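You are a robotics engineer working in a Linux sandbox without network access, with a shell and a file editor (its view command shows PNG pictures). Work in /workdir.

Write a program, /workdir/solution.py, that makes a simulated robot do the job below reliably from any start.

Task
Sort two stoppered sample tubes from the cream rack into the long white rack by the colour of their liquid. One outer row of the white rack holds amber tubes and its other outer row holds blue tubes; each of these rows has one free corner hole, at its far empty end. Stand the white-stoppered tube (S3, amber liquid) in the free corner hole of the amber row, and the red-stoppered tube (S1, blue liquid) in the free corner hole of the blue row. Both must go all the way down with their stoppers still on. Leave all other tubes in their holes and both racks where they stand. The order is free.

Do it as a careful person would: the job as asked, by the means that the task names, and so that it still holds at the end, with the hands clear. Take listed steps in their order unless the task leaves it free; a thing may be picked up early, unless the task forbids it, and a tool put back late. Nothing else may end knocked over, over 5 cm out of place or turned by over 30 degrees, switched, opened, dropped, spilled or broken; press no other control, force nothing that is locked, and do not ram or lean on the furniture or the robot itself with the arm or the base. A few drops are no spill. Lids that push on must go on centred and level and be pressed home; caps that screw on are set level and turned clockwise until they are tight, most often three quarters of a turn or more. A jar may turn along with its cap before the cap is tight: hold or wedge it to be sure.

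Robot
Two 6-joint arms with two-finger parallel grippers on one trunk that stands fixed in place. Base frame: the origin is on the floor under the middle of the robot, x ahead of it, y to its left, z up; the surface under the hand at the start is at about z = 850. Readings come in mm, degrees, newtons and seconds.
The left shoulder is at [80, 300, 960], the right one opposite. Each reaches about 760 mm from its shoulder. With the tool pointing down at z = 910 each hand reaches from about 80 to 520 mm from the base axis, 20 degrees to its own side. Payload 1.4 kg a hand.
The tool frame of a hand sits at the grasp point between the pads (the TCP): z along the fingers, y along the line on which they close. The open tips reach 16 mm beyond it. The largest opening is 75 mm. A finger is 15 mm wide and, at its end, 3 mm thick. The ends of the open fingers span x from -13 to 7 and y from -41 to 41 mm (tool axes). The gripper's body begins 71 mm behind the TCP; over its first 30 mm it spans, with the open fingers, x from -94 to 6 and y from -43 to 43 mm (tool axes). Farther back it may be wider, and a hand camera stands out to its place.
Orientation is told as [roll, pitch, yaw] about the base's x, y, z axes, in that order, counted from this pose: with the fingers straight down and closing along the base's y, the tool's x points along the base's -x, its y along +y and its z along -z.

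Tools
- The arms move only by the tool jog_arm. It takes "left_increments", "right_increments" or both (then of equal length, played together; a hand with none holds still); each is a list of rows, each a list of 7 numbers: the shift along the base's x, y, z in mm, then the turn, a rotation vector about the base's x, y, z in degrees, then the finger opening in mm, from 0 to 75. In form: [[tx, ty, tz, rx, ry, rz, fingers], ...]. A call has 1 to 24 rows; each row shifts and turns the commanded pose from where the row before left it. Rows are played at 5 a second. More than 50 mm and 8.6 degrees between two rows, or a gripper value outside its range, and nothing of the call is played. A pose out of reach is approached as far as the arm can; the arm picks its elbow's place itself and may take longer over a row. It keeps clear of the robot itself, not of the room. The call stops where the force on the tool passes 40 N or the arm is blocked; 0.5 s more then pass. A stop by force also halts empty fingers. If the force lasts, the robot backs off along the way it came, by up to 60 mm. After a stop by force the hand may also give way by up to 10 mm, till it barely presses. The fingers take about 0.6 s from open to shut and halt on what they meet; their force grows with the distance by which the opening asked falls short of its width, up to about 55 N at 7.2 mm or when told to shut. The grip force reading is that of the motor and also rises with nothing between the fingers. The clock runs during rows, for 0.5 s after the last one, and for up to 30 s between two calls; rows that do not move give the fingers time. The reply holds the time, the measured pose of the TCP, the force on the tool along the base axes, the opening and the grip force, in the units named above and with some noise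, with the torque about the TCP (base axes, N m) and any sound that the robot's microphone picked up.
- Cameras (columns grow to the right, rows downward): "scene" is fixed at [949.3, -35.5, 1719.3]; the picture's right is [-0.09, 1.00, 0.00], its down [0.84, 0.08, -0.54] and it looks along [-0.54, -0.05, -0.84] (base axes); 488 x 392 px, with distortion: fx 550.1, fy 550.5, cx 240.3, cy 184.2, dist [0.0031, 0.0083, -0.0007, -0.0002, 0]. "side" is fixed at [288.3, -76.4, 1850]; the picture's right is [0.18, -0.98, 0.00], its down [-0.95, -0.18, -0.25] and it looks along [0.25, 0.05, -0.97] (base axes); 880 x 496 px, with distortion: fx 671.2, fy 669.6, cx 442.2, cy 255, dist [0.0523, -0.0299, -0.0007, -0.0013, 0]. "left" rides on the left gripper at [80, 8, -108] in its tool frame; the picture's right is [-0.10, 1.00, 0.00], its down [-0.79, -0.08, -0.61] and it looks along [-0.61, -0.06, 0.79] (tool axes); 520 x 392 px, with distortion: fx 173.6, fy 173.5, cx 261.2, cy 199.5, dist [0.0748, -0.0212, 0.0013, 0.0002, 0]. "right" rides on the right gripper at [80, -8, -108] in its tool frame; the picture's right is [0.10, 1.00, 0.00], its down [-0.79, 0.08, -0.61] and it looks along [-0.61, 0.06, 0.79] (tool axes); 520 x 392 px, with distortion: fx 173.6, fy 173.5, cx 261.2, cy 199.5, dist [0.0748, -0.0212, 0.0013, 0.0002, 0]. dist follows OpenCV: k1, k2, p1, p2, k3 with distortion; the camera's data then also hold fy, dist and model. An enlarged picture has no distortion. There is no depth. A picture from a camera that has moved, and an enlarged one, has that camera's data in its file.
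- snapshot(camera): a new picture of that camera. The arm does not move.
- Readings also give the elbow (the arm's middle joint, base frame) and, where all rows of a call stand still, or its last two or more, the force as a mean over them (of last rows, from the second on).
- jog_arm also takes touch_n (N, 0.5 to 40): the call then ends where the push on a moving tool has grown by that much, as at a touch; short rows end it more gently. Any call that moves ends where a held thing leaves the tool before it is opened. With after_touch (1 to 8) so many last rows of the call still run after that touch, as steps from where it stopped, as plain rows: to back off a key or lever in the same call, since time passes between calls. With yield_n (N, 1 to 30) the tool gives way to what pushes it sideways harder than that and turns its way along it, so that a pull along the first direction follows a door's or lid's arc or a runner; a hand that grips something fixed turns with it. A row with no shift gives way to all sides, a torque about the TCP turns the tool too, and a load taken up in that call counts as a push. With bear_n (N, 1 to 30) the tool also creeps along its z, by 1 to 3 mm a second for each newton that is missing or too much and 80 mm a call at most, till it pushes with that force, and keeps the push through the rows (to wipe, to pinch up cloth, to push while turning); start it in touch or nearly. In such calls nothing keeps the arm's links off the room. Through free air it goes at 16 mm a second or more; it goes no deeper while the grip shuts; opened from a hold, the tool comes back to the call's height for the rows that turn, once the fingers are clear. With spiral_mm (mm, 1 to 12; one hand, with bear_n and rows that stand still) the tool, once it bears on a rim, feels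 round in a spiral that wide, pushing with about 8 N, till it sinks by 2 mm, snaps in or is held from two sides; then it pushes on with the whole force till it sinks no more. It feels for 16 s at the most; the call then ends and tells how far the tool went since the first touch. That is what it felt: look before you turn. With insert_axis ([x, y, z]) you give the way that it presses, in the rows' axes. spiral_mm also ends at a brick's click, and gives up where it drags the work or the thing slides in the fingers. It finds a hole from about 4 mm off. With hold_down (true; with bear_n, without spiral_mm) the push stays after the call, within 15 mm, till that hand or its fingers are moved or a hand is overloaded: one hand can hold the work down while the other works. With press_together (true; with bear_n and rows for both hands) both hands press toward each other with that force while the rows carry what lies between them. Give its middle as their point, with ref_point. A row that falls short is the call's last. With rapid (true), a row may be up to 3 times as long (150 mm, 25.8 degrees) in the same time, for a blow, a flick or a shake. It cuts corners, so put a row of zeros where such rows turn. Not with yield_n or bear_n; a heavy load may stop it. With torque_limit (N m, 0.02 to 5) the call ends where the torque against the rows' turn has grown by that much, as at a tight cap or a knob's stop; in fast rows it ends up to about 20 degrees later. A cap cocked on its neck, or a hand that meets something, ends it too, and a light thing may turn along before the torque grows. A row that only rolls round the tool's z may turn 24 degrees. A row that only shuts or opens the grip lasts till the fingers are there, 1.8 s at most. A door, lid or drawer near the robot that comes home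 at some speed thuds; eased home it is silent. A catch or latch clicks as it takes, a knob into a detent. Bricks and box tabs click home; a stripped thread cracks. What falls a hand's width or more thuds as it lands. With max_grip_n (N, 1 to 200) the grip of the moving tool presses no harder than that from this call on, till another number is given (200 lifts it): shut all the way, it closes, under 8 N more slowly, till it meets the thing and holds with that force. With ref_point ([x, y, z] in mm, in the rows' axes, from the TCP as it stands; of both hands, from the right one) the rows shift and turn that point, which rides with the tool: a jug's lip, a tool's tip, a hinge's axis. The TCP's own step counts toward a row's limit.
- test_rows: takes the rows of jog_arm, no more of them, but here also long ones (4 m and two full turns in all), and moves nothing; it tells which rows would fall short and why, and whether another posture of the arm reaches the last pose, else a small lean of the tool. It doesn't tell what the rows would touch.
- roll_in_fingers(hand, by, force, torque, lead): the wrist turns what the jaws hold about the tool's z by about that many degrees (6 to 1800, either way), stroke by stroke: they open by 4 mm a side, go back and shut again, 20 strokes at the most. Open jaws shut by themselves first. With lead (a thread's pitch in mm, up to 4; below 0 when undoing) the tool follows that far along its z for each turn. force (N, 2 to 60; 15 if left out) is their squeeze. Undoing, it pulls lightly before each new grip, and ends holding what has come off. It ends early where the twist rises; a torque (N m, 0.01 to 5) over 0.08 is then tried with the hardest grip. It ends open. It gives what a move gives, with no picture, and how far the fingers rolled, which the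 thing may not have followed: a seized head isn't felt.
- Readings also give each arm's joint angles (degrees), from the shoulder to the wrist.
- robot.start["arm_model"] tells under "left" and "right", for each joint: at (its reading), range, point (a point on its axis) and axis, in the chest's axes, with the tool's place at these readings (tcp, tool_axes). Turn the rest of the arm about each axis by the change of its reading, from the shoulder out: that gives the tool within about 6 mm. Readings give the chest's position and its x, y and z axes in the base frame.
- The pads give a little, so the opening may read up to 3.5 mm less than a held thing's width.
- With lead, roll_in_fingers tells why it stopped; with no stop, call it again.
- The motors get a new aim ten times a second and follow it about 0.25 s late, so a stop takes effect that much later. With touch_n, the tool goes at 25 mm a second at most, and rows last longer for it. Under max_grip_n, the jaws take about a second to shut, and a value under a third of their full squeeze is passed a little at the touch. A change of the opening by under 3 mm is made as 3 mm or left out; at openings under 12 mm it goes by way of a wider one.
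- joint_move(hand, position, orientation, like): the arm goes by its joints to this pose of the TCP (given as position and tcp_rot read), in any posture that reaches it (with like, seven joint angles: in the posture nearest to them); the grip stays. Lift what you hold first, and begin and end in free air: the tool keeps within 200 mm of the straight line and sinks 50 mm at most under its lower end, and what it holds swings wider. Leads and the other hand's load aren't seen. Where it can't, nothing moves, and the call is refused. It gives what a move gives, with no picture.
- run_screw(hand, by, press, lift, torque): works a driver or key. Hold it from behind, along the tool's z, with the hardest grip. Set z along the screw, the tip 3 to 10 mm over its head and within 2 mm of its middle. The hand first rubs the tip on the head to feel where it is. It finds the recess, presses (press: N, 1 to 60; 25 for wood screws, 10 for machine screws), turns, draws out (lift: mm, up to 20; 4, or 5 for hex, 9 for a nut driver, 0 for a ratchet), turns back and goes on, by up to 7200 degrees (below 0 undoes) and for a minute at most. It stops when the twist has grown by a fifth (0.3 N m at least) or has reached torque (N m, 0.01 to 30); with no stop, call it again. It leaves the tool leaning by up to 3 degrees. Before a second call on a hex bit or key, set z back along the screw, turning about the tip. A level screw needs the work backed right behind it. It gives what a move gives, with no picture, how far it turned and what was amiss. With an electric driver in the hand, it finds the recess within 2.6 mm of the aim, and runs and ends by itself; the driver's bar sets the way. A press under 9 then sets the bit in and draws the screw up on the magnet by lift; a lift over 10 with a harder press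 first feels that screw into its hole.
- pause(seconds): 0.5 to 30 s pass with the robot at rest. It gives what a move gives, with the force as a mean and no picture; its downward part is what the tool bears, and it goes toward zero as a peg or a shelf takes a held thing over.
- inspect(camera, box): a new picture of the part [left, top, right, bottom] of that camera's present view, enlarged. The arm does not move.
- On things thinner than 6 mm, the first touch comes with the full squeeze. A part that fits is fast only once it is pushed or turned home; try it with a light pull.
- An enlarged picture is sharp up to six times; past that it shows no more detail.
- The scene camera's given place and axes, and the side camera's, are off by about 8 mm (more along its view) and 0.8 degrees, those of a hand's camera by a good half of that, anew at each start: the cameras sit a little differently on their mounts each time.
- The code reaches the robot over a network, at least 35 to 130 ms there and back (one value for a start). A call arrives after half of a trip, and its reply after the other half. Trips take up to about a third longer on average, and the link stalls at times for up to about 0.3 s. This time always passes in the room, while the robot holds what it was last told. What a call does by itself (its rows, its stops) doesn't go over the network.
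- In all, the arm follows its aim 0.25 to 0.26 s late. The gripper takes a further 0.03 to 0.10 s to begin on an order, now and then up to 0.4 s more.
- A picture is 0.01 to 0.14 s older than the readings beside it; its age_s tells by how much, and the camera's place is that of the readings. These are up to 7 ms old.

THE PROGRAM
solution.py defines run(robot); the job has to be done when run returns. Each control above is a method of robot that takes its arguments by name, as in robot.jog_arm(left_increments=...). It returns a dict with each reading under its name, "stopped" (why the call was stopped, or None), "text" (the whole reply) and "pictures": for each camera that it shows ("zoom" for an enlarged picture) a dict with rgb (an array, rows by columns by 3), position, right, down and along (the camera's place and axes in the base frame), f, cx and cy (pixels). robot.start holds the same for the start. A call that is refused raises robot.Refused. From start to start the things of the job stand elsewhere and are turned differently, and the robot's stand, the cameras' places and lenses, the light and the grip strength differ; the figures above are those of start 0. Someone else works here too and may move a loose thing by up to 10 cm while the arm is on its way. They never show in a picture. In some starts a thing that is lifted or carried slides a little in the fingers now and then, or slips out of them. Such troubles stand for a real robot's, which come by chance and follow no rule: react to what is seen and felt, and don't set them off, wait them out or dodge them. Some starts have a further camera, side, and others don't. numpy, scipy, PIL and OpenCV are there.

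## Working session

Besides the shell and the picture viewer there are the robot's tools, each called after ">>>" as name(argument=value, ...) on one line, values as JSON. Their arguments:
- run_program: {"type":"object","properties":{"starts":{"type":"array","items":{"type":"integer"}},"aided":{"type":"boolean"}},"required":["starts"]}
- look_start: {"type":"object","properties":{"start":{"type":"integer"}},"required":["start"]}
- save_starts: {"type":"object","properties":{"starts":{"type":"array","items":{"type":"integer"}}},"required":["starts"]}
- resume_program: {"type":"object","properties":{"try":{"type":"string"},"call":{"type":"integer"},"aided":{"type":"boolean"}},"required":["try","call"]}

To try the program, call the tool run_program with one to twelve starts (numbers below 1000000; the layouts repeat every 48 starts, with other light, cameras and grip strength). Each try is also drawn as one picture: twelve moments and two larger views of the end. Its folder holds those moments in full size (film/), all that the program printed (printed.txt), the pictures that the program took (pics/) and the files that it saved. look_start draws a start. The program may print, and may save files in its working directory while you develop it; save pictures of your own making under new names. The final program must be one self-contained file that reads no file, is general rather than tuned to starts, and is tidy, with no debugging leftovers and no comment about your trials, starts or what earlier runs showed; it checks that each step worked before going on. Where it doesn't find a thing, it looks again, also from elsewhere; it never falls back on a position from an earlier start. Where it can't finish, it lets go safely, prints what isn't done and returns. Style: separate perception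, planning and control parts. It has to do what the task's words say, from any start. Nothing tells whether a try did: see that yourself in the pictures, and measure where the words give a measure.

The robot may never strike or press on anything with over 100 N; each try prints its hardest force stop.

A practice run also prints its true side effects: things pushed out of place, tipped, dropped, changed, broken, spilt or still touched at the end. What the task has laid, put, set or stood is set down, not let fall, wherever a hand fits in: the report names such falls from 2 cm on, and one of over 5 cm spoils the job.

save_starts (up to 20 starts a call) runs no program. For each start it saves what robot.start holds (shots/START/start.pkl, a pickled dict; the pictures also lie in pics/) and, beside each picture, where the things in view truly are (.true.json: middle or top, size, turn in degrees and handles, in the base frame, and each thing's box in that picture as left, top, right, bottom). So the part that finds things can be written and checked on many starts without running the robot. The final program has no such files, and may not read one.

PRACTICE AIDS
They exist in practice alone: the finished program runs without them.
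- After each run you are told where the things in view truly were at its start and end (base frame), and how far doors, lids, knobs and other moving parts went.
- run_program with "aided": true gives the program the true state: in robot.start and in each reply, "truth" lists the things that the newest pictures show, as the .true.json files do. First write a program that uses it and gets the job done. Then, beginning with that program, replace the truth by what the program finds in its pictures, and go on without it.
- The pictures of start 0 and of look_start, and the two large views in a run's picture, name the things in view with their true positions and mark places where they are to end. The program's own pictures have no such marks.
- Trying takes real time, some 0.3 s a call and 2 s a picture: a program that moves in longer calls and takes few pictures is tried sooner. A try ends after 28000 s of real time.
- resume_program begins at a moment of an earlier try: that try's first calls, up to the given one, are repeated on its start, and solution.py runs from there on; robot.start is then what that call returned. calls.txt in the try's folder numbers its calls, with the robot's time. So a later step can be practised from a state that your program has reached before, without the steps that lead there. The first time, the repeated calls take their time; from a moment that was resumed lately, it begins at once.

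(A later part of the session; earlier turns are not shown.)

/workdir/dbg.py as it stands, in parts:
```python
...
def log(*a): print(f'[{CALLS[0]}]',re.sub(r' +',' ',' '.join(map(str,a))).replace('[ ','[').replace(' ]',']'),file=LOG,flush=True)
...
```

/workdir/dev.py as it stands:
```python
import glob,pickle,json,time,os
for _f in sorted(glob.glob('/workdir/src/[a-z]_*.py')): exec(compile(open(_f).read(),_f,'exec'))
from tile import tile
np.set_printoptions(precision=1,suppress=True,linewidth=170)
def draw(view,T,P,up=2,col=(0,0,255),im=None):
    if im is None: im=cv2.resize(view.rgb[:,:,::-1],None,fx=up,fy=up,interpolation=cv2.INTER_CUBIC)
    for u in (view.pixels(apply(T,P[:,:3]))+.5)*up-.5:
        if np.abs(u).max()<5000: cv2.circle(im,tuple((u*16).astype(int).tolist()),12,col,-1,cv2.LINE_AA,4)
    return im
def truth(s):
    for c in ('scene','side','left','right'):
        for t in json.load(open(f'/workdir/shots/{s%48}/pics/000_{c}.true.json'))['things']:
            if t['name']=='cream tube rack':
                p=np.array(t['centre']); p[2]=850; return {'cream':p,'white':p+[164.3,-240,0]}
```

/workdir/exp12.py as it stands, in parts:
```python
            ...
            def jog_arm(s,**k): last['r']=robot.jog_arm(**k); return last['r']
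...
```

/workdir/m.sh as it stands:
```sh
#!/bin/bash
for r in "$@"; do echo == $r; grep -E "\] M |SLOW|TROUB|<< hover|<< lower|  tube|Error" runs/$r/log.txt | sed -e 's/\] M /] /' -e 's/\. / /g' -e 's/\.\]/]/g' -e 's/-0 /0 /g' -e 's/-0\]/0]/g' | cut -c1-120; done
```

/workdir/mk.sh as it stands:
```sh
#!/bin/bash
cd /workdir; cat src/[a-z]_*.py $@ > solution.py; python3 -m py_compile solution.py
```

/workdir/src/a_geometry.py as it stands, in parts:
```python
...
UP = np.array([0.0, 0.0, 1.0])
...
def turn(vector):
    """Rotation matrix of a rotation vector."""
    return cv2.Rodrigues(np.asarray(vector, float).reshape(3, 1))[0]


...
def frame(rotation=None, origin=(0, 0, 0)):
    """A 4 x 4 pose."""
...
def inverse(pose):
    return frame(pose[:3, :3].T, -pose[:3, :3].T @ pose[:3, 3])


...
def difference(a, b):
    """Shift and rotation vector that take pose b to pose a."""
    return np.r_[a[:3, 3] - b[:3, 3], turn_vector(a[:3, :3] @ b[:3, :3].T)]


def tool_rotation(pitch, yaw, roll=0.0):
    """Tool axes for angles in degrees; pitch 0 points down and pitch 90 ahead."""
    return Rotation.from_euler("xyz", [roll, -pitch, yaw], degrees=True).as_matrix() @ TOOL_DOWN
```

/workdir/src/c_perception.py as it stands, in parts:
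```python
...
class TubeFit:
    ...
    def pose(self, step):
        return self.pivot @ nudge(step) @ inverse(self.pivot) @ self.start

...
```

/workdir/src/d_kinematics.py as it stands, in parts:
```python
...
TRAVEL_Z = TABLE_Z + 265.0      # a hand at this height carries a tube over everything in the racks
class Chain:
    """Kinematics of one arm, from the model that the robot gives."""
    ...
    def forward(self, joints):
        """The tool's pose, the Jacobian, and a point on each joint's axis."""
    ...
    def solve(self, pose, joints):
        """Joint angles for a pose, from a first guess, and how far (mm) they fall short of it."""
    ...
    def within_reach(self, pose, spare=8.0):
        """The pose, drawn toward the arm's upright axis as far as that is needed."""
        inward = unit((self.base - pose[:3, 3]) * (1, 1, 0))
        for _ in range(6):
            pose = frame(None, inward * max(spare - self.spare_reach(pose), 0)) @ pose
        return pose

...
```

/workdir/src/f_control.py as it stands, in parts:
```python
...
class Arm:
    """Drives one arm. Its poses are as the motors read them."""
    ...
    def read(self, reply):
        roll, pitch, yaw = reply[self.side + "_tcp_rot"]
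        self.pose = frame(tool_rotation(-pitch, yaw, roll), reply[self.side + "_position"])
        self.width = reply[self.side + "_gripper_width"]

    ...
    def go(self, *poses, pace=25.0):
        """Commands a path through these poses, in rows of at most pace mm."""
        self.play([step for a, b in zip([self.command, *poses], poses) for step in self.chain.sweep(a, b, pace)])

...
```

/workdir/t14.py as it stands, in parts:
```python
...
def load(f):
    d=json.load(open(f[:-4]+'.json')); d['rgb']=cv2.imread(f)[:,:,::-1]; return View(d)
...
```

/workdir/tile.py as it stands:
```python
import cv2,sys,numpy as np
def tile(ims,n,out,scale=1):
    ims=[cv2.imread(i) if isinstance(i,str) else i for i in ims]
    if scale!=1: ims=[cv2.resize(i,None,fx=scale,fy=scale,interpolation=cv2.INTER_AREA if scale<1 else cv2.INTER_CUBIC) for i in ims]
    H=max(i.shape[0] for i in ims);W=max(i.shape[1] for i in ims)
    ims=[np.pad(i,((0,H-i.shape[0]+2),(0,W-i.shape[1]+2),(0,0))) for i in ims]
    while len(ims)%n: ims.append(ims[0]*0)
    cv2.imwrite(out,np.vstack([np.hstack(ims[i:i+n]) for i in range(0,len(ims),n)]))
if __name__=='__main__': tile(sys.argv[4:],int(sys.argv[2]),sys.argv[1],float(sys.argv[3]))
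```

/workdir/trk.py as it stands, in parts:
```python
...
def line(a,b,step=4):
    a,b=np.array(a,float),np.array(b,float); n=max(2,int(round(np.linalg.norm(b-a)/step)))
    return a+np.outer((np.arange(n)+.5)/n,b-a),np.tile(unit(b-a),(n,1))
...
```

```bash
cd /workdir; for s in 7 0 30 2 3 8 9; do ./m.sh 032_start$s | grep -v -E "Error|tube" | awk '/<< hover/{n=0;delete b} {b[n++]=$0} END{print "== '$s'"; st=n-12; if(st<1)st=1; print b[0]; for(i=st;i<n;i++)print b[i]}'; done; grep -E "SLOW|TROUB" runs/032_start{1,12}/log.txt | cut -c1-170
```

```text
== 7
[99] << hover [1.7 -0.9 -4.3]
[109] -2.0 g z -4.3 off [0.4 -0.2] ln [0.1 -0.3] aim [0 0] ld [0.8 -0.9 0] [582 257]
[111] -2.0 - z -6.7 off [0 -0.4] ln [0.2 -0.1] aim [0 0] ld [0.9 -0.7 0.5] [582 257]
[113] -2.0 g z -8.5 off [0.1 -0.5] ln [0.2 -0.1] aim [0 0] ld [0.6 -0.4 0.3] [582 257]
[115] -4.0 g z -13.5 off [0.2 -0.7] ln [0.2 0.1] aim [0 0] ld [0.4 -0.1 1.3] [582 256]
[117] -4.0 g z -17.5 off [0.2 -0.7] ln [0.2 0.2] aim [0 -0.1] ld [0.4 -0.4 1.3] [582 256]
[119] -4.0 g z -21.1 off [0.1 -0.6] ln [0.2 0] aim [0 -0.1] ld [0.4 -0.4 0.9] [582 256]
[121] -4.0 g z -26.2 off [0.1 -0.5] ln [0.2 0.2] aim [0 -0.2] ld [0.3 -0.5 2] [582 256]
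[123] -4.0 g z -28.5 off [0 -0.8] ln [0.2 0.1] aim [0 -0.2] ld [0.1 -0.2 0.5] [582 257]
[125] -4.0 g z -33.3 off [0.3 -0.9] ln [0.2 0.2] aim [0 -0.2] ld [0.1 -0.4 1.2] [582 257]
[126] SLOW 55.575613498687744
[127] -2.5 g z -36.1 off [-0.1 -0.7] ln [0 -0.1] aim [0.1 -0.3] ld [-0.2 0.1 1.6] [582 256]
[128] SLOW 32.342809200286865
== 0
[89] << hover [-0.3 -1.2 9.4]
[137] -0.3 g z -5.0 off [0.6 0.4] ln [-0.2 -0.1] aim [-0.1 -0.2] ld [1.3 1.8 -14.5] [632 -36]
[139] -0.3 g z -4.9 off [0.6 0.4] ln [-0.2 -0.1] aim [-0.1 -0.2] ld [1.3 1.2 -14.9] [632 -36]
[141] -0.3 g z -5.1 off [0.7 0.2] ln [-0.3 -0.1] aim [-0.1 -0.2] ld [1.3 0.8 -14.9] [632 -36]
[143] -0.3 g z -5.0 off [0.5 0.3] ln [-0.2 -0.1] aim [-0.1 -0.2] ld [1.1 0.2 -15.2] [632 -36]
[145] -0.3 g z -5.9 off [-0.4 0.4] ln [-0.1 0.2] aim [-0.1 -0.2] ld [1.4 0.1 -15.1] [631 -37]
[147] -0.3 g z -6.0 off [-0.3 0.3] ln [-0.1 0.2] aim [-0.1 -0.2] ld [1.5 -0.2 -15.2] [631 -37]
[149] -2.0 g z -7.6 off [-0.3 0.1] ln [-0.1 0.3] aim [-0.1 -0.2] ld [1.3 -0.4 -15.6] [631 -37]
[151] -4.0 g z -10.2 off [-0.8 0.3] ln [0.1 0.3] aim [-0.1 -0.1] ld [1.1 0 -16.6] [631 -37]
[153] -4.0 g z -14.1 off [-0.6 -0.2] ln [0 0.2] aim [-0.3 -0.1] ld [1 0.4 -17.2] [631 -37]
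[154] SLOW 38.08282661437988
[155] -4.0 g z -19.8 off [-0.2 0.4] ln [0.1 0.2] aim [-0.3 -0.1] ld [1 0.3 -15] [632 -37]
[156] SLOW 48.57274508476257
== 30
[191] << hover [0.6 2.3 9.4]
[223] -4.0 - z -16.2 off [0.3 -0.8] ln [-0.3 -0.6] aim [-0.1 0.1] ld [0.9 -3.1 -7.8] [647 -22]
[225] -4.0 g z -19.0 off [-0.7 -0.6] ln [-0.2 -0.4] aim [0 0] ld [1.2 -3.1 -8.8] [646 -21]
[227] -4.0 g z -19.0 off [-0.4 -0.6] ln [-0.3 -0.5] aim [-0.1 -0.1] ld [1.7 -3.3 -12.6] [646 -21]
[229] -4.0 - z -22.4 off [-0.7 -0.5] ln [-0.3 -0.6] aim [-0.1 -0.1] ld [2.1 -2.8 -12.7] [646 -21]
[231] -4.0 g z -23.1 off [0 -1.3] ln [-0.5 -0.8] aim [-0.1 -0.1] ld [1.4 -2.5 -15.6] [647 -22]
[233] -4.0 g z -26.8 off [-0.9 -0.3] ln [-0.2 -0.5] aim [-0.1 -0.2] ld [2.1 -2.2 -16] [646 -21]
[235] -4.0 g z -30.6 off [-1.2 -0.3] ln [-0.1 -0.1] aim [-0.1 -0.2] ld [1.5 -2.1 -16.1] [646 -21]
[237] -3.5 g z -31.9 off [-0.5 -1.1] ln [-0.2 -0.4] aim [-0.2 -0.3] ld [0.8 -1.7 -18.2] [647 -22]
[239] -3.0 g z -36.4 off [-0.9 -0.2] ln [-0.1 -0.3] aim [-0.3 -0.3] ld [1.5 -1.4 -16.9] [646 -21]
[240] SLOW 30.00848889350891
[241] -0.3 g z -42.0 off [-1.6 0.4] ln [0.3 0.8] aim [-0.3 -0.3] ld [1.2 -2.1 -11.6] [646 -21]
[242] SLOW 42.43313550949097
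== 2
[211] << hover [-1.4 -2.4 4.8]
[247] -2.0 - z -7.2 off [-0.8 -0.6] ln [0 0.1] aim [-0.2 -0.1] ld [-0.6 1.6 0.6] [646 -115]
[249] -4.0 g z -9.7 off [-0.7 -0.5] ln [0 -0.1] aim [-0.2 -0.2] ld [0.2 2 -0.6] [646 -115]
[251] -4.0 g z -11.0 off [-0.7 -0.7] ln [0.1 -0.4] aim [-0.2 -0.2] ld [0.3 3 -2.7] [646 -115]
[253] -4.0 g z -11.8 off [-0.2 -0.5] ln [0.2 -0.6] aim [-0.3 -0.2] ld [0.8 1.8 -5.6] [646 -115]
[255] -4.0 g z -13.7 off [-0.6 -0.7] ln [0.1 -0.6] aim [-0.3 -0.2] ld [1.5 2.1 -7.6] [646 -115]
[257] -4.0 g z -13.8 off [0 -0.4] ln [0.2 -0.7] aim [-0.3 -0.2] ld [1.9 1.5 -11.4] [646 -115]
[259] -4.0 - z -17.1 off [0.6 -0.2] ln [0.1 -0.7] aim [-0.3 -0.2] ld [0.6 1.5 -11.5] [647 -114]
[261] -4.0 g z -21.1 off [-0.6 -0.5] ln [0.1 -0.8] aim [-0.2 -0.2] ld [1.4 1.2 -11.6] [646 -115]
[263] -4.0 g z -28.3 off [-0.8 -0.7] ln [-0.1 0] aim [-0.2 -0.2] ld [1.7 1.3 -8.4] [646 -115]
[264] SLOW 39.41377401351929
[265] -4.0 g z -30.3 off [-1.1 -0.8] ln [-0.2 0] aim [-0.2 -0.3] ld [1.1 1.5 -10.4] [646 -115]
[266] SLOW 27.255303144454956
== 3
[199] << hover [-2.5 -1.3 11.8]
[217] -4.0 g z -20.8 off [-0.5 -0.9] ln [0.1 -0.6] aim [-0.2 -0.2] ld [1.6 0.5 -5.6] [742 -157]
[219] -4.0 g z -21.9 off [-0.2 -0.9] ln [0.1 -0.6] aim [-0.2 -0.3] ld [1.7 1 -8.2] [742 -157]
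[221] -4.0 g z -25.6 off [-0.5 -0.4] ln [0.2 -0.3] aim [-0.2 -0.3] ld [2.3 0.9 -8.5] [742 -157]
[223] -4.0 g z -27.2 off [-0.5 -0.7] ln [0.1 -0.4] aim [-0.2 -0.3] ld [1.8 0.6 -10.4] [742 -157]
[225] -4.0 g z -30.4 off [-0.4 -0.9] ln [-0.1 -0.2] aim [-0.2 -0.3] ld [2.1 1.2 -11.9] [742 -157]
[227] -3.6 g z -33.3 off [-0.2 -0.9] ln [0 -0.3] aim [-0.2 -0.3] ld [1.5 0.9 -12.5] [742 -157]
[229] -2.5 g z -33.9 off [-0.1 -1.2] ln [-0.1 -1.2] aim [-0.2 -0.3] ld [1.8 1.2 -13.3] [742 -157]
[231] -2.2 - z -36.0 off [-0.1 -1.2] ln [0 -0.8] aim [-0.2 -0.3] ld [1.9 1.1 -14] [742 -157]
[233] -0.3 g z -36.0 off [-0.1 -1.2] ln [0 -0.7] aim [-0.1 -0.4] ld [2.2 1 -13.9] [742 -157]
[234] SLOW 35.750224590301514
[235] -0.3 g z -36.3 off [-0.2 -0.8] ln [0 -0.7] aim [-0.1 -0.5] ld [2.6 1.3 -13.7] [741 -157]
[236] SLOW 33.44628691673279
== 8
[202] << hover [1 -0.4 -7.1]
[210] -0.3 g z -5.2 off [0.2 -0.6] ln [-0.1 -0.1] aim [0 0] ld [-0.2 0.4 -0.3] [646 -205]
[212] -0.3 g z -5.8 off [-0.1 -0.7] ln [-0.1 -0.1] aim [0 0] ld [-0.2 0.3 0.1] [646 -205]
[214] -0.3 g z -6.0 off [-0.1 -0.7] ln [-0.1 0] aim [0 0] ld [0 0.7 -0.1] [646 -205]
[216] -0.3 g z -6.9 off [-0.3 -0.7] ln [-0.2 0] aim [0 0] ld [0.5 0.9 0.4] [646 -205]
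[218] -4.0 g z -9.4 off [0.2 -0.6] ln [-0.1 -0.1] aim [-0.1 -0.1] ld [0.1 1 -0.9] [647 -205]
[220] -4.0 g z -13.0 off [0.2 -0.5] ln [-0.1 -0.3] aim [0 -0.1] ld [0.2 1.2 -1.2] [647 -205]
[222] -4.0 g z -17.9 off [0.5 -0.3] ln [-0.1 -0.3] aim [0 -0.2] ld [-0.2 1.1 -0.1] [647 -204]
[224] -4.0 g z -22.6 off [0.4 0] ln [0 -0.2] aim [0 -0.2] ld [-0.3 1.5 0.5] [647 -204]
[226] -4.0 g z -26.3 off [0.7 0.2] ln [0 0] aim [0 -0.2] ld [-0.5 0.9 -0.2] [647 -204]
[227] SLOW 61.69609212875366
[228] -4.0 g z -31.4 off [2.7 0.3] ln [0.2 0.1] aim [0.1 -0.1] ld [-0.7 0.8 0.5] [647 -204]
[229] SLOW 28.316813230514526
== 9
[99] << hover [0.8 1.5 -5.4]
[123] -4.0 g z -16.2 off [0 0.3] ln [0 -0.1] aim [0 0.1] ld [0.7 -1.9 -0.3] [527 6]
[125] -4.0 g z -20.5 off [0.1 0.5] ln [0 -0.1] aim [0 0.1] ld [0.4 -2 -0.2] [527 6]
[127] -4.0 g z -25.4 off [0 0.5] ln [0.1 0.1] aim [0 0.1] ld [0.7 -2.9 1] [527 6]
[129] -4.0 g z -28.5 off [0.1 0.4] ln [0.1 0.1] aim [0 0.1] ld [0.9 -2.4 0.2] [527 6]
[131] -4.0 g z -32.6 off [0.3 0.3] ln [0.1 0.2] aim [0 0.1] ld [0.7 -2.5 0.3] [527 6]
[133] -2.8 g z -36.3 off [0.1 0.3] ln [0.2 0.2] aim [0 0.1] ld [0.5 -2.9 0.7] [527 6]
[135] -2.0 g z -37.7 off [0.3 0.2] ln [0.1 0] aim [0 0.1] ld [0.6 -2.5 0.5] [527 6]
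[137] -2.0 g z -39.7 off [0.2 0.1] ln [0.1 0] aim [0 0.1] ld [0.5 -2.4 0.4] [527 6]
[139] -2.0 g z -39.7 off [0.3 0.1] ln [0.1 0] aim [0 0.1] ld [0.4 -2.8 -1.6] [527 6]
[140] SLOW 57.8639349937439
[141] -2.0 - z -39.7 off [0.5 0] ln [-0.2 -0.3] aim [0 0.1] ld [-0.1 -2.8 -3.2] [527 5]
[142] SLOW 87.76967191696167
runs/032_start1/log.txt:[212] TROUBLE the right camera doesn't see the white rack where it should be [0.26, 0.72, 0.25]
runs/032_start1/log.txt:[233] TROUBLE the right camera doesn't see the white rack where it should be [0.29, 0.74, 0.27]
runs/032_start1/log.txt:[339] TROUBLE the right camera doesn't see the white rack where it should be [0.11, 0.2, 0.18, 0.16]
runs/032_start1/log.txt:[360] TROUBLE the right camera doesn't see the white rack where it should be [0.2, 0.72, 0.18]
runs/032_start1/log.txt:[486] TROUBLE S3 (amber, white stopper) isn't seen all the way down in its hole None
runs/032_start1/log.txt:[487] SLOW 48.178542613983154
runs/032_start12/log.txt:[211] TROUBLE the right camera doesn't see the white rack where it should be [0.59, 0.3, 0.59]
runs/032_start12/log.txt:[392] TROUBLE S3 (amber, white stopper) isn't seen all the way down in its hole None
runs/032_start12/log.txt:[416] TROUBLE a sample isn't seen in either rack None
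runs/032_start12/log.txt:[440] TROUBLE a sample isn't seen in either rack None
runs/032_start12/log.txt:[464] TROUBLE a sample isn't seen in either rack None
```

```bash
cd /workdir; grep -A22 ">> align" runs/032_start0/log.txt | grep -v "\] M" | cut -c1-130 | head -16; grep -B3 -A12 ">> align" runs/032_start3/log.txt | grep -v "\] M" | tail -n 12 | cut -c1-130; grep -h -E "standing|glass \[" runs/032_start{12,13,6,10,30}/log.txt | head -n 24; sed -n '/^\[19[0-9]\]/,/^\[212\]/p' runs/032_start1/log.txt | tail -n 8 | cut -c1-150
```

```text
[64] >> align
[66] l white [0.92] tip [-56.6 56.1 61.4] lean [8.1 -9.] lead [3.7 0. -2.7] w 11.3 spare 5 
[69] l white [0.88] tip [5.9 8.3 14.5] lean [0. -1.1] lead [-1.3 -1.3 9.] w 11.3 spare 23 
[69] << align None
[69] >> lower
[69] >> hover
[72] l [0.87] tip [5.9 8.4 14.5] lean [0. -1.1] lead [-1.3 -1.3 9.] w 11.3 spare 23
[73]  tube 0.7 0.97 moved tip [-3.5 1.5 -0.1] top [-1.4 0.5 -0.2]
[76] l [0.88] tip [3.3 11. 14.5] lean [0.8 -2.1] lead [-1.3 -1.3 9.] w 11.3 spare 23
[77]  tube 0.68 0.97 moved tip [-0.2 -0.2 -0.1] top [0.2 0.3 -0.1]
[79] l [0.86] tip [0.6 3.7 9.8] lean [0.6 -0.7] lead [-1.1 -1.4 9.7] w 11.3 spare 29
[81] l [0.85] tip [-0.2 1.3 9.3] lean [0.5 -0.6] lead [-0.8 -1.4 7.9] w 11.3 spare 31
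[83] l [0.84] tip [-0.3 -0.8 5.5] lean [0.2 -0.3] lead [-1.1 -0.8 9.9] w 11.3 spare 33
[86] l [0.84] tip [-0.4 -0.7 5.6] lean [0.3 -0.4] lead [-1.1 -0.8 9.9] w 11.3 spare 33
[87]  tube 0.7 0.89 moved tip [0.1 0.1 0.1] top [-0.1 -0.4 0.1]
[89] l [0.83] tip [-0.7 -1.4 2.5] lean [-0.2 -0.1] lead [-0.4 0.2 10.1] w 11.3 spare 36
[174] >> align
[176] r white [0.8] tip [-70.2 -12.6 43.9] lean [12.3 1.9] lead [1.7 0.7 -0.6] w 11.5 spare 13 
[179] r white [0.61] tip [6.8 2.5 35.4] lean [-0.4 0.3] lead [0.7 0.5 -10.6] w 11.5 spare 24 
[179] << align None
[179] >> lower
[179] >> hover
[182] r [0.61] tip [7. 2.6 35.3] lean [-0.4 0.2] lead [0.7 0.5 -10.6] w 11.5 spare 24
[183]  tube 0.63 0.73 moved tip [-0.3 -0.4 -0.4] top [-0.1 -0.4 -0.4]
[185] r [0.66] tip [3. 1.7 6.6] lean [1.2 0.4] lead [-2.4 -1.8 11.9] w 11.5 spare 30
[188] r [0.68] tip [3.1 1.8 6.7] lean [1.2 0.4] lead [-2.4 -1.8 11.9] w 11.5 spare 30
[189]  tube 0.58 0.67 moved tip [0.1 0.1 0.1] top [0.1 0.2 0.1]
[192] r [0.68] tip [3.1 1.8 6.8] lean [1.2 0.4] lead [-2.4 -1.8 11.9] w 11.5 spare 30
[23] glass [0.71, 0.05, 0.28, 0.54, 0.16, 0.41, 0.12, 0.01, 0.76, 0.16, 0.71, 0.2]
[23] glass [0.4, 0.13, 0.13, 0.54, -0.01, 0.51, -0.05, 0.19, 0.65, 0.08, 0.77, 0.38]
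[156] standing [-0.1 -0. 1.8]
[387] standing None
[392] standing None
[406] glass [0.67, 0.01, 0.32, -0.05, 0.04, 0.03, 0.12, -0.03, 0.78, 0.03, 0.71, 0.01]
[406] glass [0.35, 0.09, 0.13, 0.1, 0.11, 0.05, 0.02, 0.19, 0.65, 0.05, 0.77, 0.13]
[411] standing None
[416] standing None
[430] glass [0.71, 0.0, 0.33, -0.06, 0.06, 0.02, 0.07, 0.04, 0.78, -0.02, 0.71, -0.0]
[430] glass [0.33, 0.13, 0.18, 0.11, 0.12, -0.09, 0.01, 0.18, 0.66, 0.06, 0.76, 0.14]
[435] standing None
[440] standing None
[454] glass [0.7, -0.01, 0.32, -0.05, 0.07, 0.04, 0.06, 0.04, 0.77, -0.02, 0.71, -0.01]
[454] glass [0.35, 0.14, 0.16, 0.1, 0.15, -0.09, 0.05, 0.19, 0.64, 0.07, 0.77, 0.13]
[459] standing None
[464] standing None
[23] glass [0.62, -0.04, -0.02, 0.59, 0.23, 0.51, 0.18, -0.01, 0.74, 0.51, 0.77, 0.03]
[23] glass [0.44, 0.04, 0.12, 0.48, 0.18, 0.6, -0.09, 0.14, 0.52, 0.09, 0.76, 0.06]
[130] standing [0.2 0. 1.6]
[250] standing None
[255] standing None
[269] glass [0.57, -0.0, -0.01, 0.06, 0.25, 0.03, 0.16, -0.03, 0.77, 0.02, 0.8, 0.01]
[269] glass [0.4, 0.1, 0.18, 0.06, 0.17, 0.17, -0.11, 0.12, 0.66, -0.0, 0.77, 0.01]
[198] << draw_out None
[201] r white [0.43, 0.92] tip [-95.4 -417.2 106.7] lean [35.5 4.2] lead [-1.9 -1.3 3.8] w 11.6 spare 27 place [733.7 -50.1 856.5] tilt [1.1 3.2 0.]
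[205] l white [0.76, 1.04] grip pt [46.2 -183.4 284.2] pitch 52.4 lead [0.5 0. 0.] w 25.5 spare 16 place [735.9 -44.7 848.9] tilt [0.5 -0. 0.]
[205] >> place
[206]  tube 0.81 0.49 moved tip [1.8 1.9 0.1] top [0.1 -0.1 0.1]
[208]  tube 0.73 0.52 moved tip [-0.4 0. 0.1] top [0.2 0.1 0.1]
[208] >> align
[212] TROUBLE the right camera doesn't see the white rack where it should be [0.26, 0.72, 0.25]
```

```bash
cd /workdir; cat > t31.py <<'EOF'
import re,sys,glob
import numpy as np
for run in sys.argv[1:]:
    L=open(f'runs/{run}/log.txt').read().splitlines(); seq=None; out=[]
    for l in L:
        if '>> align' in l: seq=[]; out.append(seq)
        if '<< lower' in l or 'TROUB' in l: seq=None
        m=re.search(r'\] ([lr]) .*tip \[(.*?)\].*lead \[(.*?)\].*spare (\S+)',l)
        if seq is not None and m:
            z=float(m[2].split()[2]); ld=float(m[3].split()[2]); e=(m[1],m[4],z,ld)
            if not seq or abs(seq[-1][3]-ld)>.05 or abs(seq[-1][2]-z)>.4: seq.append(e)
    for seq in out:
        if len(seq)>2: print(run[4:],seq[1][0],'spare',seq[1][1],' '.join(f'{z:.0f}:{ld:+.0f}' for _,_,z,ld in seq[1:]))
EOF
python t31.py 032_start{7,12,0,30,13,1,2,3,6,8,9,10}
```

```text
start7 l spare 161 27:-5 23:-5 19:-5 16:-4 14:-4 12:-4 9:-5 5:-3 4:-4 3:-5 -2:-4 -3:-3 -3:-3 -4:-3 -4:-4 -7:-4 -8:-4 -14:-3 -18:-3 -21:-3 -26:-2 -28:-4 -33:-3 -36:-3
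start12 l spare 81 29:-6 23:-4 20:-4 17:-4 16:-4 14:-6 10:-6 8:-6 4:-6 2:-6 -3:-4 -6:-4 -6:-6 -6:-7 -7:+1 -8:-2 -9:-5 -12:-6 -15:-7 -19:-7 -24:-6 -27:-7 -30:-8 -34:-8 -38:-7 -38:-6 -39:-6 -39:-7 -39:-7 -42:-7 -46:-7 -47:-9 -51:-8 -52:-8
start12 r spare 26 15:+4 9:+7 7:+7 3:+7 -2:+8 -2:+7 -4:+8 -5:+9 -5:+9 -5:+8 -5:+8 -4:+8 -4:+5 -3:+2 -3:+0 -3:-1 5:+3
start0 l spare 23 14:+9 10:+10 9:+8 6:+10 2:+10 0:+9 -2:+9 -2:+9 -2:+9 -1:+7 -1:+5 -0:+3 -2:+2 -3:+2 -3:+1 -4:+3 -4:+2 -3:+0 -3:-0 -2:-1 -2:-3 -2:-5 -2:-7 -4:-6 -6:-7 -6:-9 -6:-11 -5:-5 -5:-5 -5:-5 -5:-6 -5:-6 -6:-6 -6:-6 -8:-6 -10:-7 -14:-8 -20:-6
start30 l spare 152 28:-7 20:-4 20:-7 16:-6 12:-6 6:-4 6:-7 2:-5 -2:-5 -2:-5 -2:-5 -2:-5 -4:-4 -4:-6 -5:-7 -8:-4 -11:-5 -15:-4 -20:-4 -23:-4
start30 l spare 27 12:+6 12:+6 6:+8 0:+11 -2:+10 -1:+9 -2:+9 -2:+9 -2:+8 -2:+8 -2:+8 -2:+8 -5:+8 -5:+8 -5:+6 -7:+5 -10:+7 -13:+6 -13:+3 -16:+2 -19:+1 -19:-3 -22:-3 -23:-6 -27:-7 -31:-7 -32:-9 -36:-8 -42:-2
start13 l spare 145 31:-6 26:-5 22:-4 19:-6 17:-6 12:-5 8:-4 2:-3 2:-5 -1:-5 -4:-5 -4:-5 -4:-5 -4:-5 -4:-5 -4:-5 -6:-6 -6:-6 -8:-6 -12:-6 -16:-6 -21:-4
start13 r spare 139 29:-4 28:-4 24:-4 19:-2 17:-3 12:-2 10:-4 8:-4 7:-5 4:-4 1:-4 -1:-4 -4:-4 -6:-4 -9:-3 -12:-4 -17:-3 -20:-3 -25:-3 -29:-2 -33:-2 -36:-3 -36:-2 -37:-2 -40:-1 -41:-1 -46:-1 -50:-0
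start1 l spare 16 8:+14 10:+12 6:+12 4:+11 2:+11 -1:+11 -4:+12 -5:+12 -4:+12 -6:+12 -6:+12 -6:+12 -6:+12 -7:+12 -12:+12 -15:+12 -20:+12 -22:+10 -27:+12 -28:+9 -30:+7 -32:+5 -33:+3 -33:+1 -33:-1 -34:-3 -35:-4 -36:-5 -40:-2 -42:-2 -42:-6 -44:-8 -49:-6 -54:-5 -56:-6
start1 r spare 12 47:+0 49:-5 42:-4 28:+3 24:+4 29:-6 26:-5 11:+5 15:-2 -1:+11 -2:+11 1:+10 1:+8 1:+5 1:+3 1:+1 15:-6
start1 r spare 12 40:-38 42:-42 36:-41 32:-40 31:-43 25:-42 12:-33 -3:-23 -3:-22 -4:-22 -4:-22 -4:-22 -4:-22 -4:-23 -6:-24 -9:-22 -13:-22 -18:-21 -19:-24 -25:-22 -29:-22 -34:-21 -35:-23 -36:-23 -37:-24 -36:-25 -36:-25 -32:-29 -32:-31 -32:-34 -38:-32 -38:-34 -40:-33 -40:-35 -42:-36 -44:-37 -45:-39 -45:-41 -46:-42 -48:-42
start2 l spare 124 28:-5 20:-3 12:+1 9:+1 7:+2 3:+2 0:+2 -1:+1 -3:+1 -3:-1 -5:-2 -6:-2 -7:-1 -8:-4 -11:-4 -16:-4 -18:-6 -24:-4 -28:-4 -33:-3 -35:-4 -37:-4 -38:-4 -38:-5 -43:-3 -45:-4 -49:-4 -53:-4 -56:-3
start2 r spare 79 27:-8 12:+2 11:+2 2:+8 -0:+8 -3:+8 -4:+8 -7:+8 -7:+8 -8:+8 -6:+4 -7:+11 -7:+7 -6:+2 -5:+9 -5:+8 -5:+8 -5:+7 -6:+8 -6:+6 -7:+5 -10:+4 -11:+2 -12:-1 -14:-3 -14:-7 -17:-7 -21:-7 -28:-4 -30:-6
start3 l spare 37 6:+11 4:+10 3:+10 2:+8 -3:+10 -4:+10 -5:+9 -5:+8 -5:+8 -5:+8 -6:+8 -6:+8 -6:+8 -6:+6 -9:+7 -14:+7 -16:+6 -16:+3 -19:+1 -22:+1 -23:+0
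start3 r spare 24 35:-11 7:+12 6:+12 4:+12 2:+11 1:+10 -4:+12 -4:+11 -8:+13 -10:+10 -14:+11 -13:+6 -18:+8 -21:+6 -22:+4 -26:+3 -27:+1 -30:-0 -33:-1 -34:-2 -36:-2 -36:-2 -36:-2
start6 l spare 133 28:-6 22:-5 18:-4 14:-2 13:-5 9:-5 5:-3 2:-3 1:-5 -0:-6 -4:-4 -5:-5 -6:-6 -6:-5 -6:-5 -6:-6 -6:-6 -6:-7 -6:-10 -8:+0 -8:-4 -9:-6 -12:-7 -17:-6 -21:-6 -25:-6 -30:-5 -34:-4 -37:-4 -39:-4 -41:-4 -46:-4 -49:-4 -53:-3
start6 r spare 63 27:-7 20:-4 14:-2 7:+1 1:+3 -2:+4 -3:+4 -3:+4 -3:+4 -4:+5 -4:+4 -4:+4 -4:+2 -6:+3 -9:+3 -12:+2 -14:+1 -16:-1 -19:-2 -19:-6 -22:-8 -27:-6 -31:-6 -32:-8 -38:-5 -38:-5 -38:-5 -38:-6 -40:-5 -39:-6 -40:-5 -40:-7 -40:-9 -40:-2 -41:-2 -40:-4 -41:-5 -43:-7 -45:-9 -49:-6
start8 l spare 80 29:-6 24:-5 18:-4 17:-5 13:-4 8:-4 4:-3 3:-4 2:-6 -1:-6 -5:-5 -5:-5 -7:-5 -10:-6 -14:-6 -17:-6 -20:-7 -26:-4
start8 r spare 91 30:-6 29:-6 26:-7 21:-6 16:-5 12:-4 11:-7 8:-6 5:-8 3:-8 -1:-7 -2:-9 -5:-7 -5:-7 -6:-7 -6:-7 -7:-7 -9:-8 -13:-8 -18:-7 -23:-6 -26:-7 -31:-6
start9 l spare 111 27:-7 21:-5 18:-5 17:-6 16:-6 12:-5 10:-6 5:-4 5:-6 1:-5 -1:-6 -3:-6 -4:-4 -4:-5 -4:-5 -5:-4 -5:-5 -6:-5 -7:-5 -10:-5 -12:-6 -16:-6 -20:-6 -25:-4 -28:-5 -33:-5 -36:-5 -38:-5 -40:-5 -40:-7 -40:-9
start10 r spare 112 27:-5 25:-7 20:-6 17:-6 12:-5 9:-5 7:-6 3:-5 1:-6 -2:-6 -4:-6 -5:-6 -7:-5 -7:-5 -11:-5 -15:-5 -19:-5 -23:-5 -28:-5 -32:-5 -35:-5 -37:-4 -39:-5 -42:-3 -46:-4 -50:-3 -52:-4 -55:-3
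start10 r spare 90 28:-3 24:-4 17:-0 16:-3 11:-2 11:-5 8:-5 5:-6 1:-4 -1:-5 -3:-5 -3:-5 -4:-5 -7:-4 -10:-5 -14:-4 -18:-5 -22:-5 -27:-3 -30:-4 -35:-4 -36:-4 -39:-3 -42:-2 -45:-3 -48:-4 -53:-2
```

```bash
cd /workdir; cat > fr.py <<'EOF'

import pickle
def run(robot):
    arms=[Arm(robot,s) for s in ('left','right')]
    dice=np.random.default_rng(1); data=[]
    last={}
    for a in arms:
        a.go(frame(None,30*UP)@a.command, frame(tool_rotation(25,0),a.command[:3,3]+140*UP))
        a.go(frame(tool_rotation(70,0),a.chain.base+(470,0,TRAVEL_Z+10)))
    def both(cmds):
        rows={}
        for a,cs in zip(arms,cmds):
            steps=[difference(b,p) for p,b in zip([a.command,*cs],cs)]
            rows[a.side+'_increments']=[[*map(float,s[:3]),*map(float,np.degrees(s[3:])),75.0] for s in steps]
        r=robot.jog_arm(**rows)
        for a,cs in zip(arms,cmds): a.read(r); a.command=cs[-1]
        return r
    for spare in (150,60,22):
        for a in arms:
            p=a.chain.within_reach(frame(tool_rotation(70,8),a.chain.base+(900,0,1075)),spare)
            a.go(p)
        r=both([[a.command]*2 for a in arms])
        qs=[np.radians(r[a.side+'_joint angles'])[a.chain.used] for a in arms]
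        offs=[a.command@inverse(a.chain.pose(q)) for a,q in zip(arms,qs)]
        c=[q.copy() for q in qs]; sg=[np.ones(6) for a in arms]
        for k in range(70):
            cmds=[]
            for i,a in enumerate(arms):
                flip=(dice.random(6)<0.08)|((c[i]-qs[i])*sg[i]>np.radians(1.8))
                sg[i]=np.where(flip,-sg[i],sg[i])
                d=sg[i]*np.radians(dice.uniform(0.05,0.35,6))*(dice.random(6)>0.15)
                cmds.append([offs[i]@a.chain.pose(c[i]+d*t) for t in np.arange(1,5)/4]); c[i]=c[i]+d
            r=both(cmds)
            data.append((spare,[(a.command,a.pose,np.array(r[a.side+'_joint angles']),r[a.side+'_wrist_force'],r[a.side+'_wrist_torque']) for a in arms],r['stopped'],'reach' in r['text']))
            if k%3==2: robot.pause(seconds=1.0)
    pickle.dump(({k:robot.start[k] for k in ('arm_model','chest axes','chest position')},data),open('fr.pkl','wb'))
EOF
./mk.sh fr.py
```

```text
(no output)
```

>>> run_program(starts=[3,8], aided=true)

```text
start 3: the program ran to its end; ended at 421 s after 292 calls; force stops 0; side effects: none; picture: runs/033_start3/film.png
truly, at the start (base frame, mm): sample tube middle [533.0, 204.0, 905.0], turned -90.0 degrees; white rack back row hole 15 top [743.0, -156.0, 887.0], turned -90.0 degrees; sample tube middle [533.0, 256.0, 905.0], turned -90.0 degrees; white rack front row hole 1 top [677.0, 56.0, 887.0], turned -90.0 degrees; tube stopper middle [533.0, 256.0, 957.0], turned -90.0 degrees; glass test tube middle [558.0, 229.0, 905.0], turned -90.0 degrees; tube stopper middle [533.0, 204.0, 957.0], turned -90.0 degrees; cream tube rack middle [546.0, 190.0, 881.0], turned -90.0 degrees; glass test tube middle [558.0, 178.0, 905.0], turned -90.0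 degrees; blank tube middle [533.0, 126.0, 905.0], turned -90.0 degrees; glass test tube middle [679.0, -156.0, 937.0], turned -90.0 degrees; glass test tube middle [679.0, -141.0, 937.0], turned -90.0 degrees; glass test tube middle [679.0, -126.0, 937.0], turned -90.0 degrees; glass test tube middle [679.0, -111.0, 937.0], turned -90.0 degrees; vortex mixer speed dial middle [578.0, 598.0, 883.0], turned to 0.0 degrees (shut 0.0, open 140.0); glass test tube middle [678.0, -95.0, 937.0], turned -90.0 degrees
truly, at the end (base frame, mm): sample tube middle [533.0, 204.0, 905.0], turned -90.0 degrees; white rack back row hole 15 top [743.0, -156.0, 887.0], turned -90.0 degrees; sample tube middle [533.0, 256.0, 905.0], turned -90.0 degrees; white rack front row hole 1 top [677.0, 56.0, 887.0], turned -90.0 degrees; glass test tube middle [679.0, -156.0, 937.0], turned -90.0 degrees; lab beaker middle [780.0, 390.0, 897.0], turned -70.0 degrees; glass test tube middle [679.0, -141.0, 937.0], turned -90.0 degrees; tube stopper middle [533.0, 256.0, 957.0], turned -90.0 degrees; glass test tube middle [679.0, -126.0, 937.0], turned -90.0 degrees; glass test tube middle [679.0, -111.0, 937.0], turned -90.0 degrees; conical flask middle [890.0, 350.0, 922.0], turned -90.0 degrees; tube stopper middle [533.0, 204.0, 957.0], turned -90.0 degrees; glass test tube middle [558.0, 229.0, 905.0], turned -90.0 degrees; glass test tube middle [678.0, -95.0, 937.0], turned -90.0 degrees; glass test tube middle [678.0, -80.0, 937.0], turned -90.0 degrees; glass test tube middle [558.0, 178.0, 905.0], turned -90.0 degrees
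truly, parts that move: vortex mixer speed dial turns from 0 (shut) to 140 (open) degrees: 0 at the start, 0 to 0 on the way, 0 at the end

start 8: the program ran to its end; ended at 419 s after 292 calls; force stops 0; side effects: none; picture: runs/033_start8/film.png
truly, at the start (base frame, mm): sample tube middle [437.0, 156.0, 905.0], turned -90.0 degrees; white rack back row hole 15 top [647.0, -204.0, 887.0], turned -90.0 degrees; sample tube middle [437.0, 208.0, 905.0], turned -90.0 degrees; white rack front row hole 1 top [581.0, 8.0, 887.0], turned -90.0 degrees; tube stopper middle [437.0, 208.0, 957.0], turned -90.0 degrees; glass test tube middle [462.0, 181.0, 905.0], turned -90.0 degrees; tube stopper middle [437.0, 156.0, 957.0], turned -90.0 degrees; cream tube rack middle [450.0, 142.0, 881.0], turned -90.0 degrees; glass test tube middle [462.0, 130.0, 905.0], turned -90.0 degrees; glass test tube middle [583.0, -204.0, 937.0], turned -90.0 degrees; glass test tube middle [583.0, -189.0, 937.0], turned -90.0 degrees; blank tube middle [437.0, 78.0, 905.0], turned -90.0 degrees; glass test tube middle [583.0, -174.0, 937.0], turned -90.0 degrees; glass test tube middle [583.0, -159.0, 937.0], turned -90.0 degrees; glass test tube middle [582.0, -143.0, 937.0], turned -90.0 degrees; glass test tube middle [582.0, -128.0, 937.0], turned -90.0 degrees
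truly, at the end (base frame, mm): sample tube middle [437.0, 156.0, 905.0], turned -90.0 degrees; white rack back row hole 15 top [647.0, -204.0, 887.0], turned -90.0 degrees; sample tube middle [437.0, 208.0, 905.0], turned -90.0 degrees; white rack front row hole 1 top [581.0, 8.0, 887.0], turned -90.0 degrees; glass test tube middle [583.0, -204.0, 937.0], turned -90.0 degrees; lab beaker middle [780.0, 440.0, 897.0], turned -70.0 degrees; glass test tube middle [583.0, -189.0, 937.0], turned -90.0 degrees; glass test tube middle [583.0, -174.0, 937.0], turned -90.0 degrees; glass test tube middle [583.0, -159.0, 937.0], turned -90.0 degrees; conical flask middle [890.0, 400.0, 922.0], turned -90.0 degrees; glass test tube middle [582.0, -143.0, 937.0], turned -90.0 degrees; glass test tube middle [647.0, -97.0, 937.0], turned -90.0 degrees; glass test tube middle [582.0, -128.0, 937.0], turned -90.0 degrees; glass test tube middle [647.0, -82.0, 937.0], turned -90.0 degrees; glass test tube middle [582.0, -113.0, 937.0], turned -90.0 degrees; controller power switch middle [637.0, -544.0, 913.0], turned to -9.0 degrees (shut -9.0, open 9.0)
truly, parts that move: controller power switch turns from -9 (shut) to 9 (open) degrees: -9 at the start, -9 to -9 on the way, -9 at the end
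```

```bash
cd /workdir; cat > t32.py <<'EOF'
from dev import *
def joint_series(run,arm):
    st,data=pickle.load(open(f'runs/{run}/fr.pkl','rb')); ch=Chain(st,('left','right')[arm]); out={}
    for sp in (150,60,22):
        D=[d[1][arm] for d in data if d[0]==sp]
        q0=np.radians(D[0][2])[ch.used]
        P0=ch.pose(q0); 
        def ik(p,q):
            e=difference(p,D[0][1]); t=frame(turn(e[3:])@P0[:3,:3],P0[:3,3]+e[:3])
            for _ in range(12):
                P,J,_=ch.forward(q); q=q+np.linalg.solve(J,difference(t,P))
            return q
        q=np.degrees([ik(d[1],np.radians(d[2])[ch.used]) for d in D]); c=np.degrees([ik(d[0],np.radians(d[2])[ch.used]) for d in D])
        out[sp]=(q,c,np.array([d[2][ch.used] for d in D]))
    return out,ch
if __name__=='__main__':
    im=np.full((6*200,3*560,3),255,np.uint8)
    S,ch=joint_series('033_start3',1)
    for col,(sp,(q,c,rd)) in enumerate(S.items()):
        print(sp,q[0],'read-ik sd',(rd-q).std(0).round(2).tolist())
        for j in range(6):
            m=c[:,j].mean(); X=lambda k:col*560+k*8; Y=lambda v:int(j*200+100-(v-m)*42)
            for arr,colr in ((c,(200,0,0)),(q,(0,0,220))):
                cv2.polylines(im,[np.array([(X(k),Y(v)) for k,v in enumerate(arr[:,j])],np.int32)],False,colr,1,cv2.LINE_AA)
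            cv2.line(im,(0,j*200),(2000,j*200),(0,0,0))
    cv2.imwrite('v/a.png',im)
EOF
python t32.py
```

```text
150 [ -3.    4.5 104.5   1.2  79.7  -3.4] read-ik sd [0.04, 0.05, 0.06, 0.06, 0.07, 0.03]
60 [-2.4 30.1 71.1  9.  80.4 -3.3] read-ik sd [0.03, 0.04, 0.06, 0.07, 0.06, 0.03]
22 [-2.3 43.8 49.  18.1 80.7 -3.3] read-ik sd [0.03, 0.06, 0.12, 0.1, 0.06, 0.03]
```

View /workdir/v/a.png

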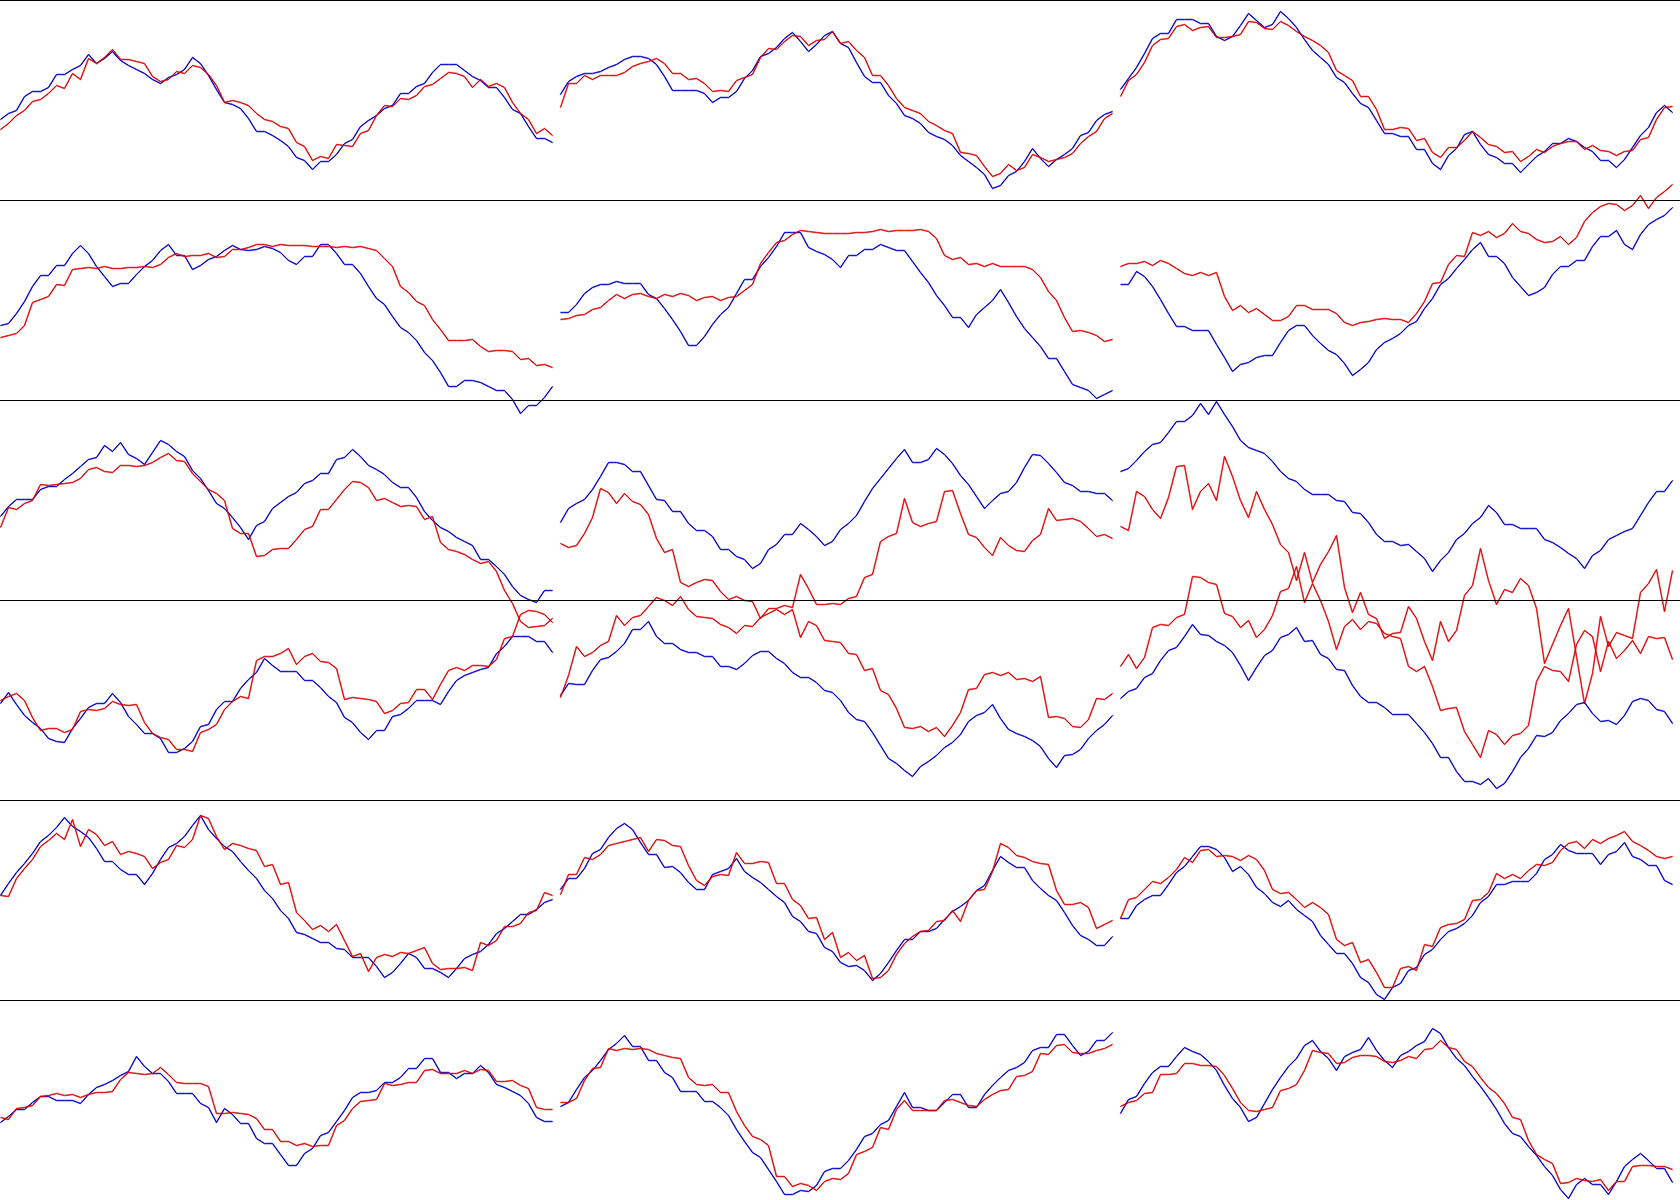

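```bash
cd /workdir; cat > fr.py <<'EOF'

import pickle
def run(robot):
    a=Arm(robot,'right'); data={}
    a.go(frame(None,30*UP)@a.command, frame(tool_rotation(25,0),a.command[:3,3]+140*UP))
    a.go(frame(tool_rotation(70,0),a.chain.base+(470,0,TRAVEL_Z+10)))
    def rec(key,rows,n,**k):
        out=data.setdefault(key,[])
        for i in range(n):
            r=robot.jog_arm(right_increments=rows,**k)
            out.append([*r['right_position'],*r['right_tcp_rot'],*r['right_joint angles'],*r['right_wrist_force'],r['time_s']])
        data['text',key]=r['text']
    Z=[0,0,0,0,0,0,75]
    for spare in (120,25):
        a.go(a.chain.within_reach(frame(tool_rotation(70,8),a.chain.base+(900,0,1075)),spare))
        rec((spare,'z1'),[Z],14)
        rec((spare,'z2'),[Z]*2,14)
        rec((spare,'z6'),[Z]*6,14)
        rec((spare,'tiny'),[[0,0,-.1,0,0,0,75]],14)
        rec((spare,'touch'),[[0,0,-.1,0,0,0,75]],14,touch_n=20)
        rec((spare,'yield'),[[0,0,-.1,0,0,0,75]],14,yield_n=25)
        out=data.setdefault((spare,'other'),[])
        for i in range(8):
            r=robot.jog_arm(left_increments=[[0,0,3,0,0,0,75]]); out.append([*r['right_position'],*r['right_tcp_rot'],*r['right_joint angles'],*r['right_wrist_force'],r['time_s']])
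    pickle.dump(data,open('fr.pkl','wb'))
EOF
./mk.sh fr.py; cat > t33.py <<'EOF'
import pickle,sys,numpy as np
np.set_printoptions(precision=2,suppress=True,linewidth=200)
d=pickle.load(open(f'runs/{sys.argv[1]}/fr.pkl','rb'))
for k,v in d.items():
    if k[0]=='text': continue
    v=np.array(v); print(k,'sd',v[2:,:6].std(0),'joints',v[2:,6:13].std(0),'dt',np.diff(v[:,-1]).mean().round(2)); print('   x',(v[:,0]-v[:,0].mean()).round(1).tolist())
print(d['text',(25,'z2')])
EOF
```

```text
(no output)
```

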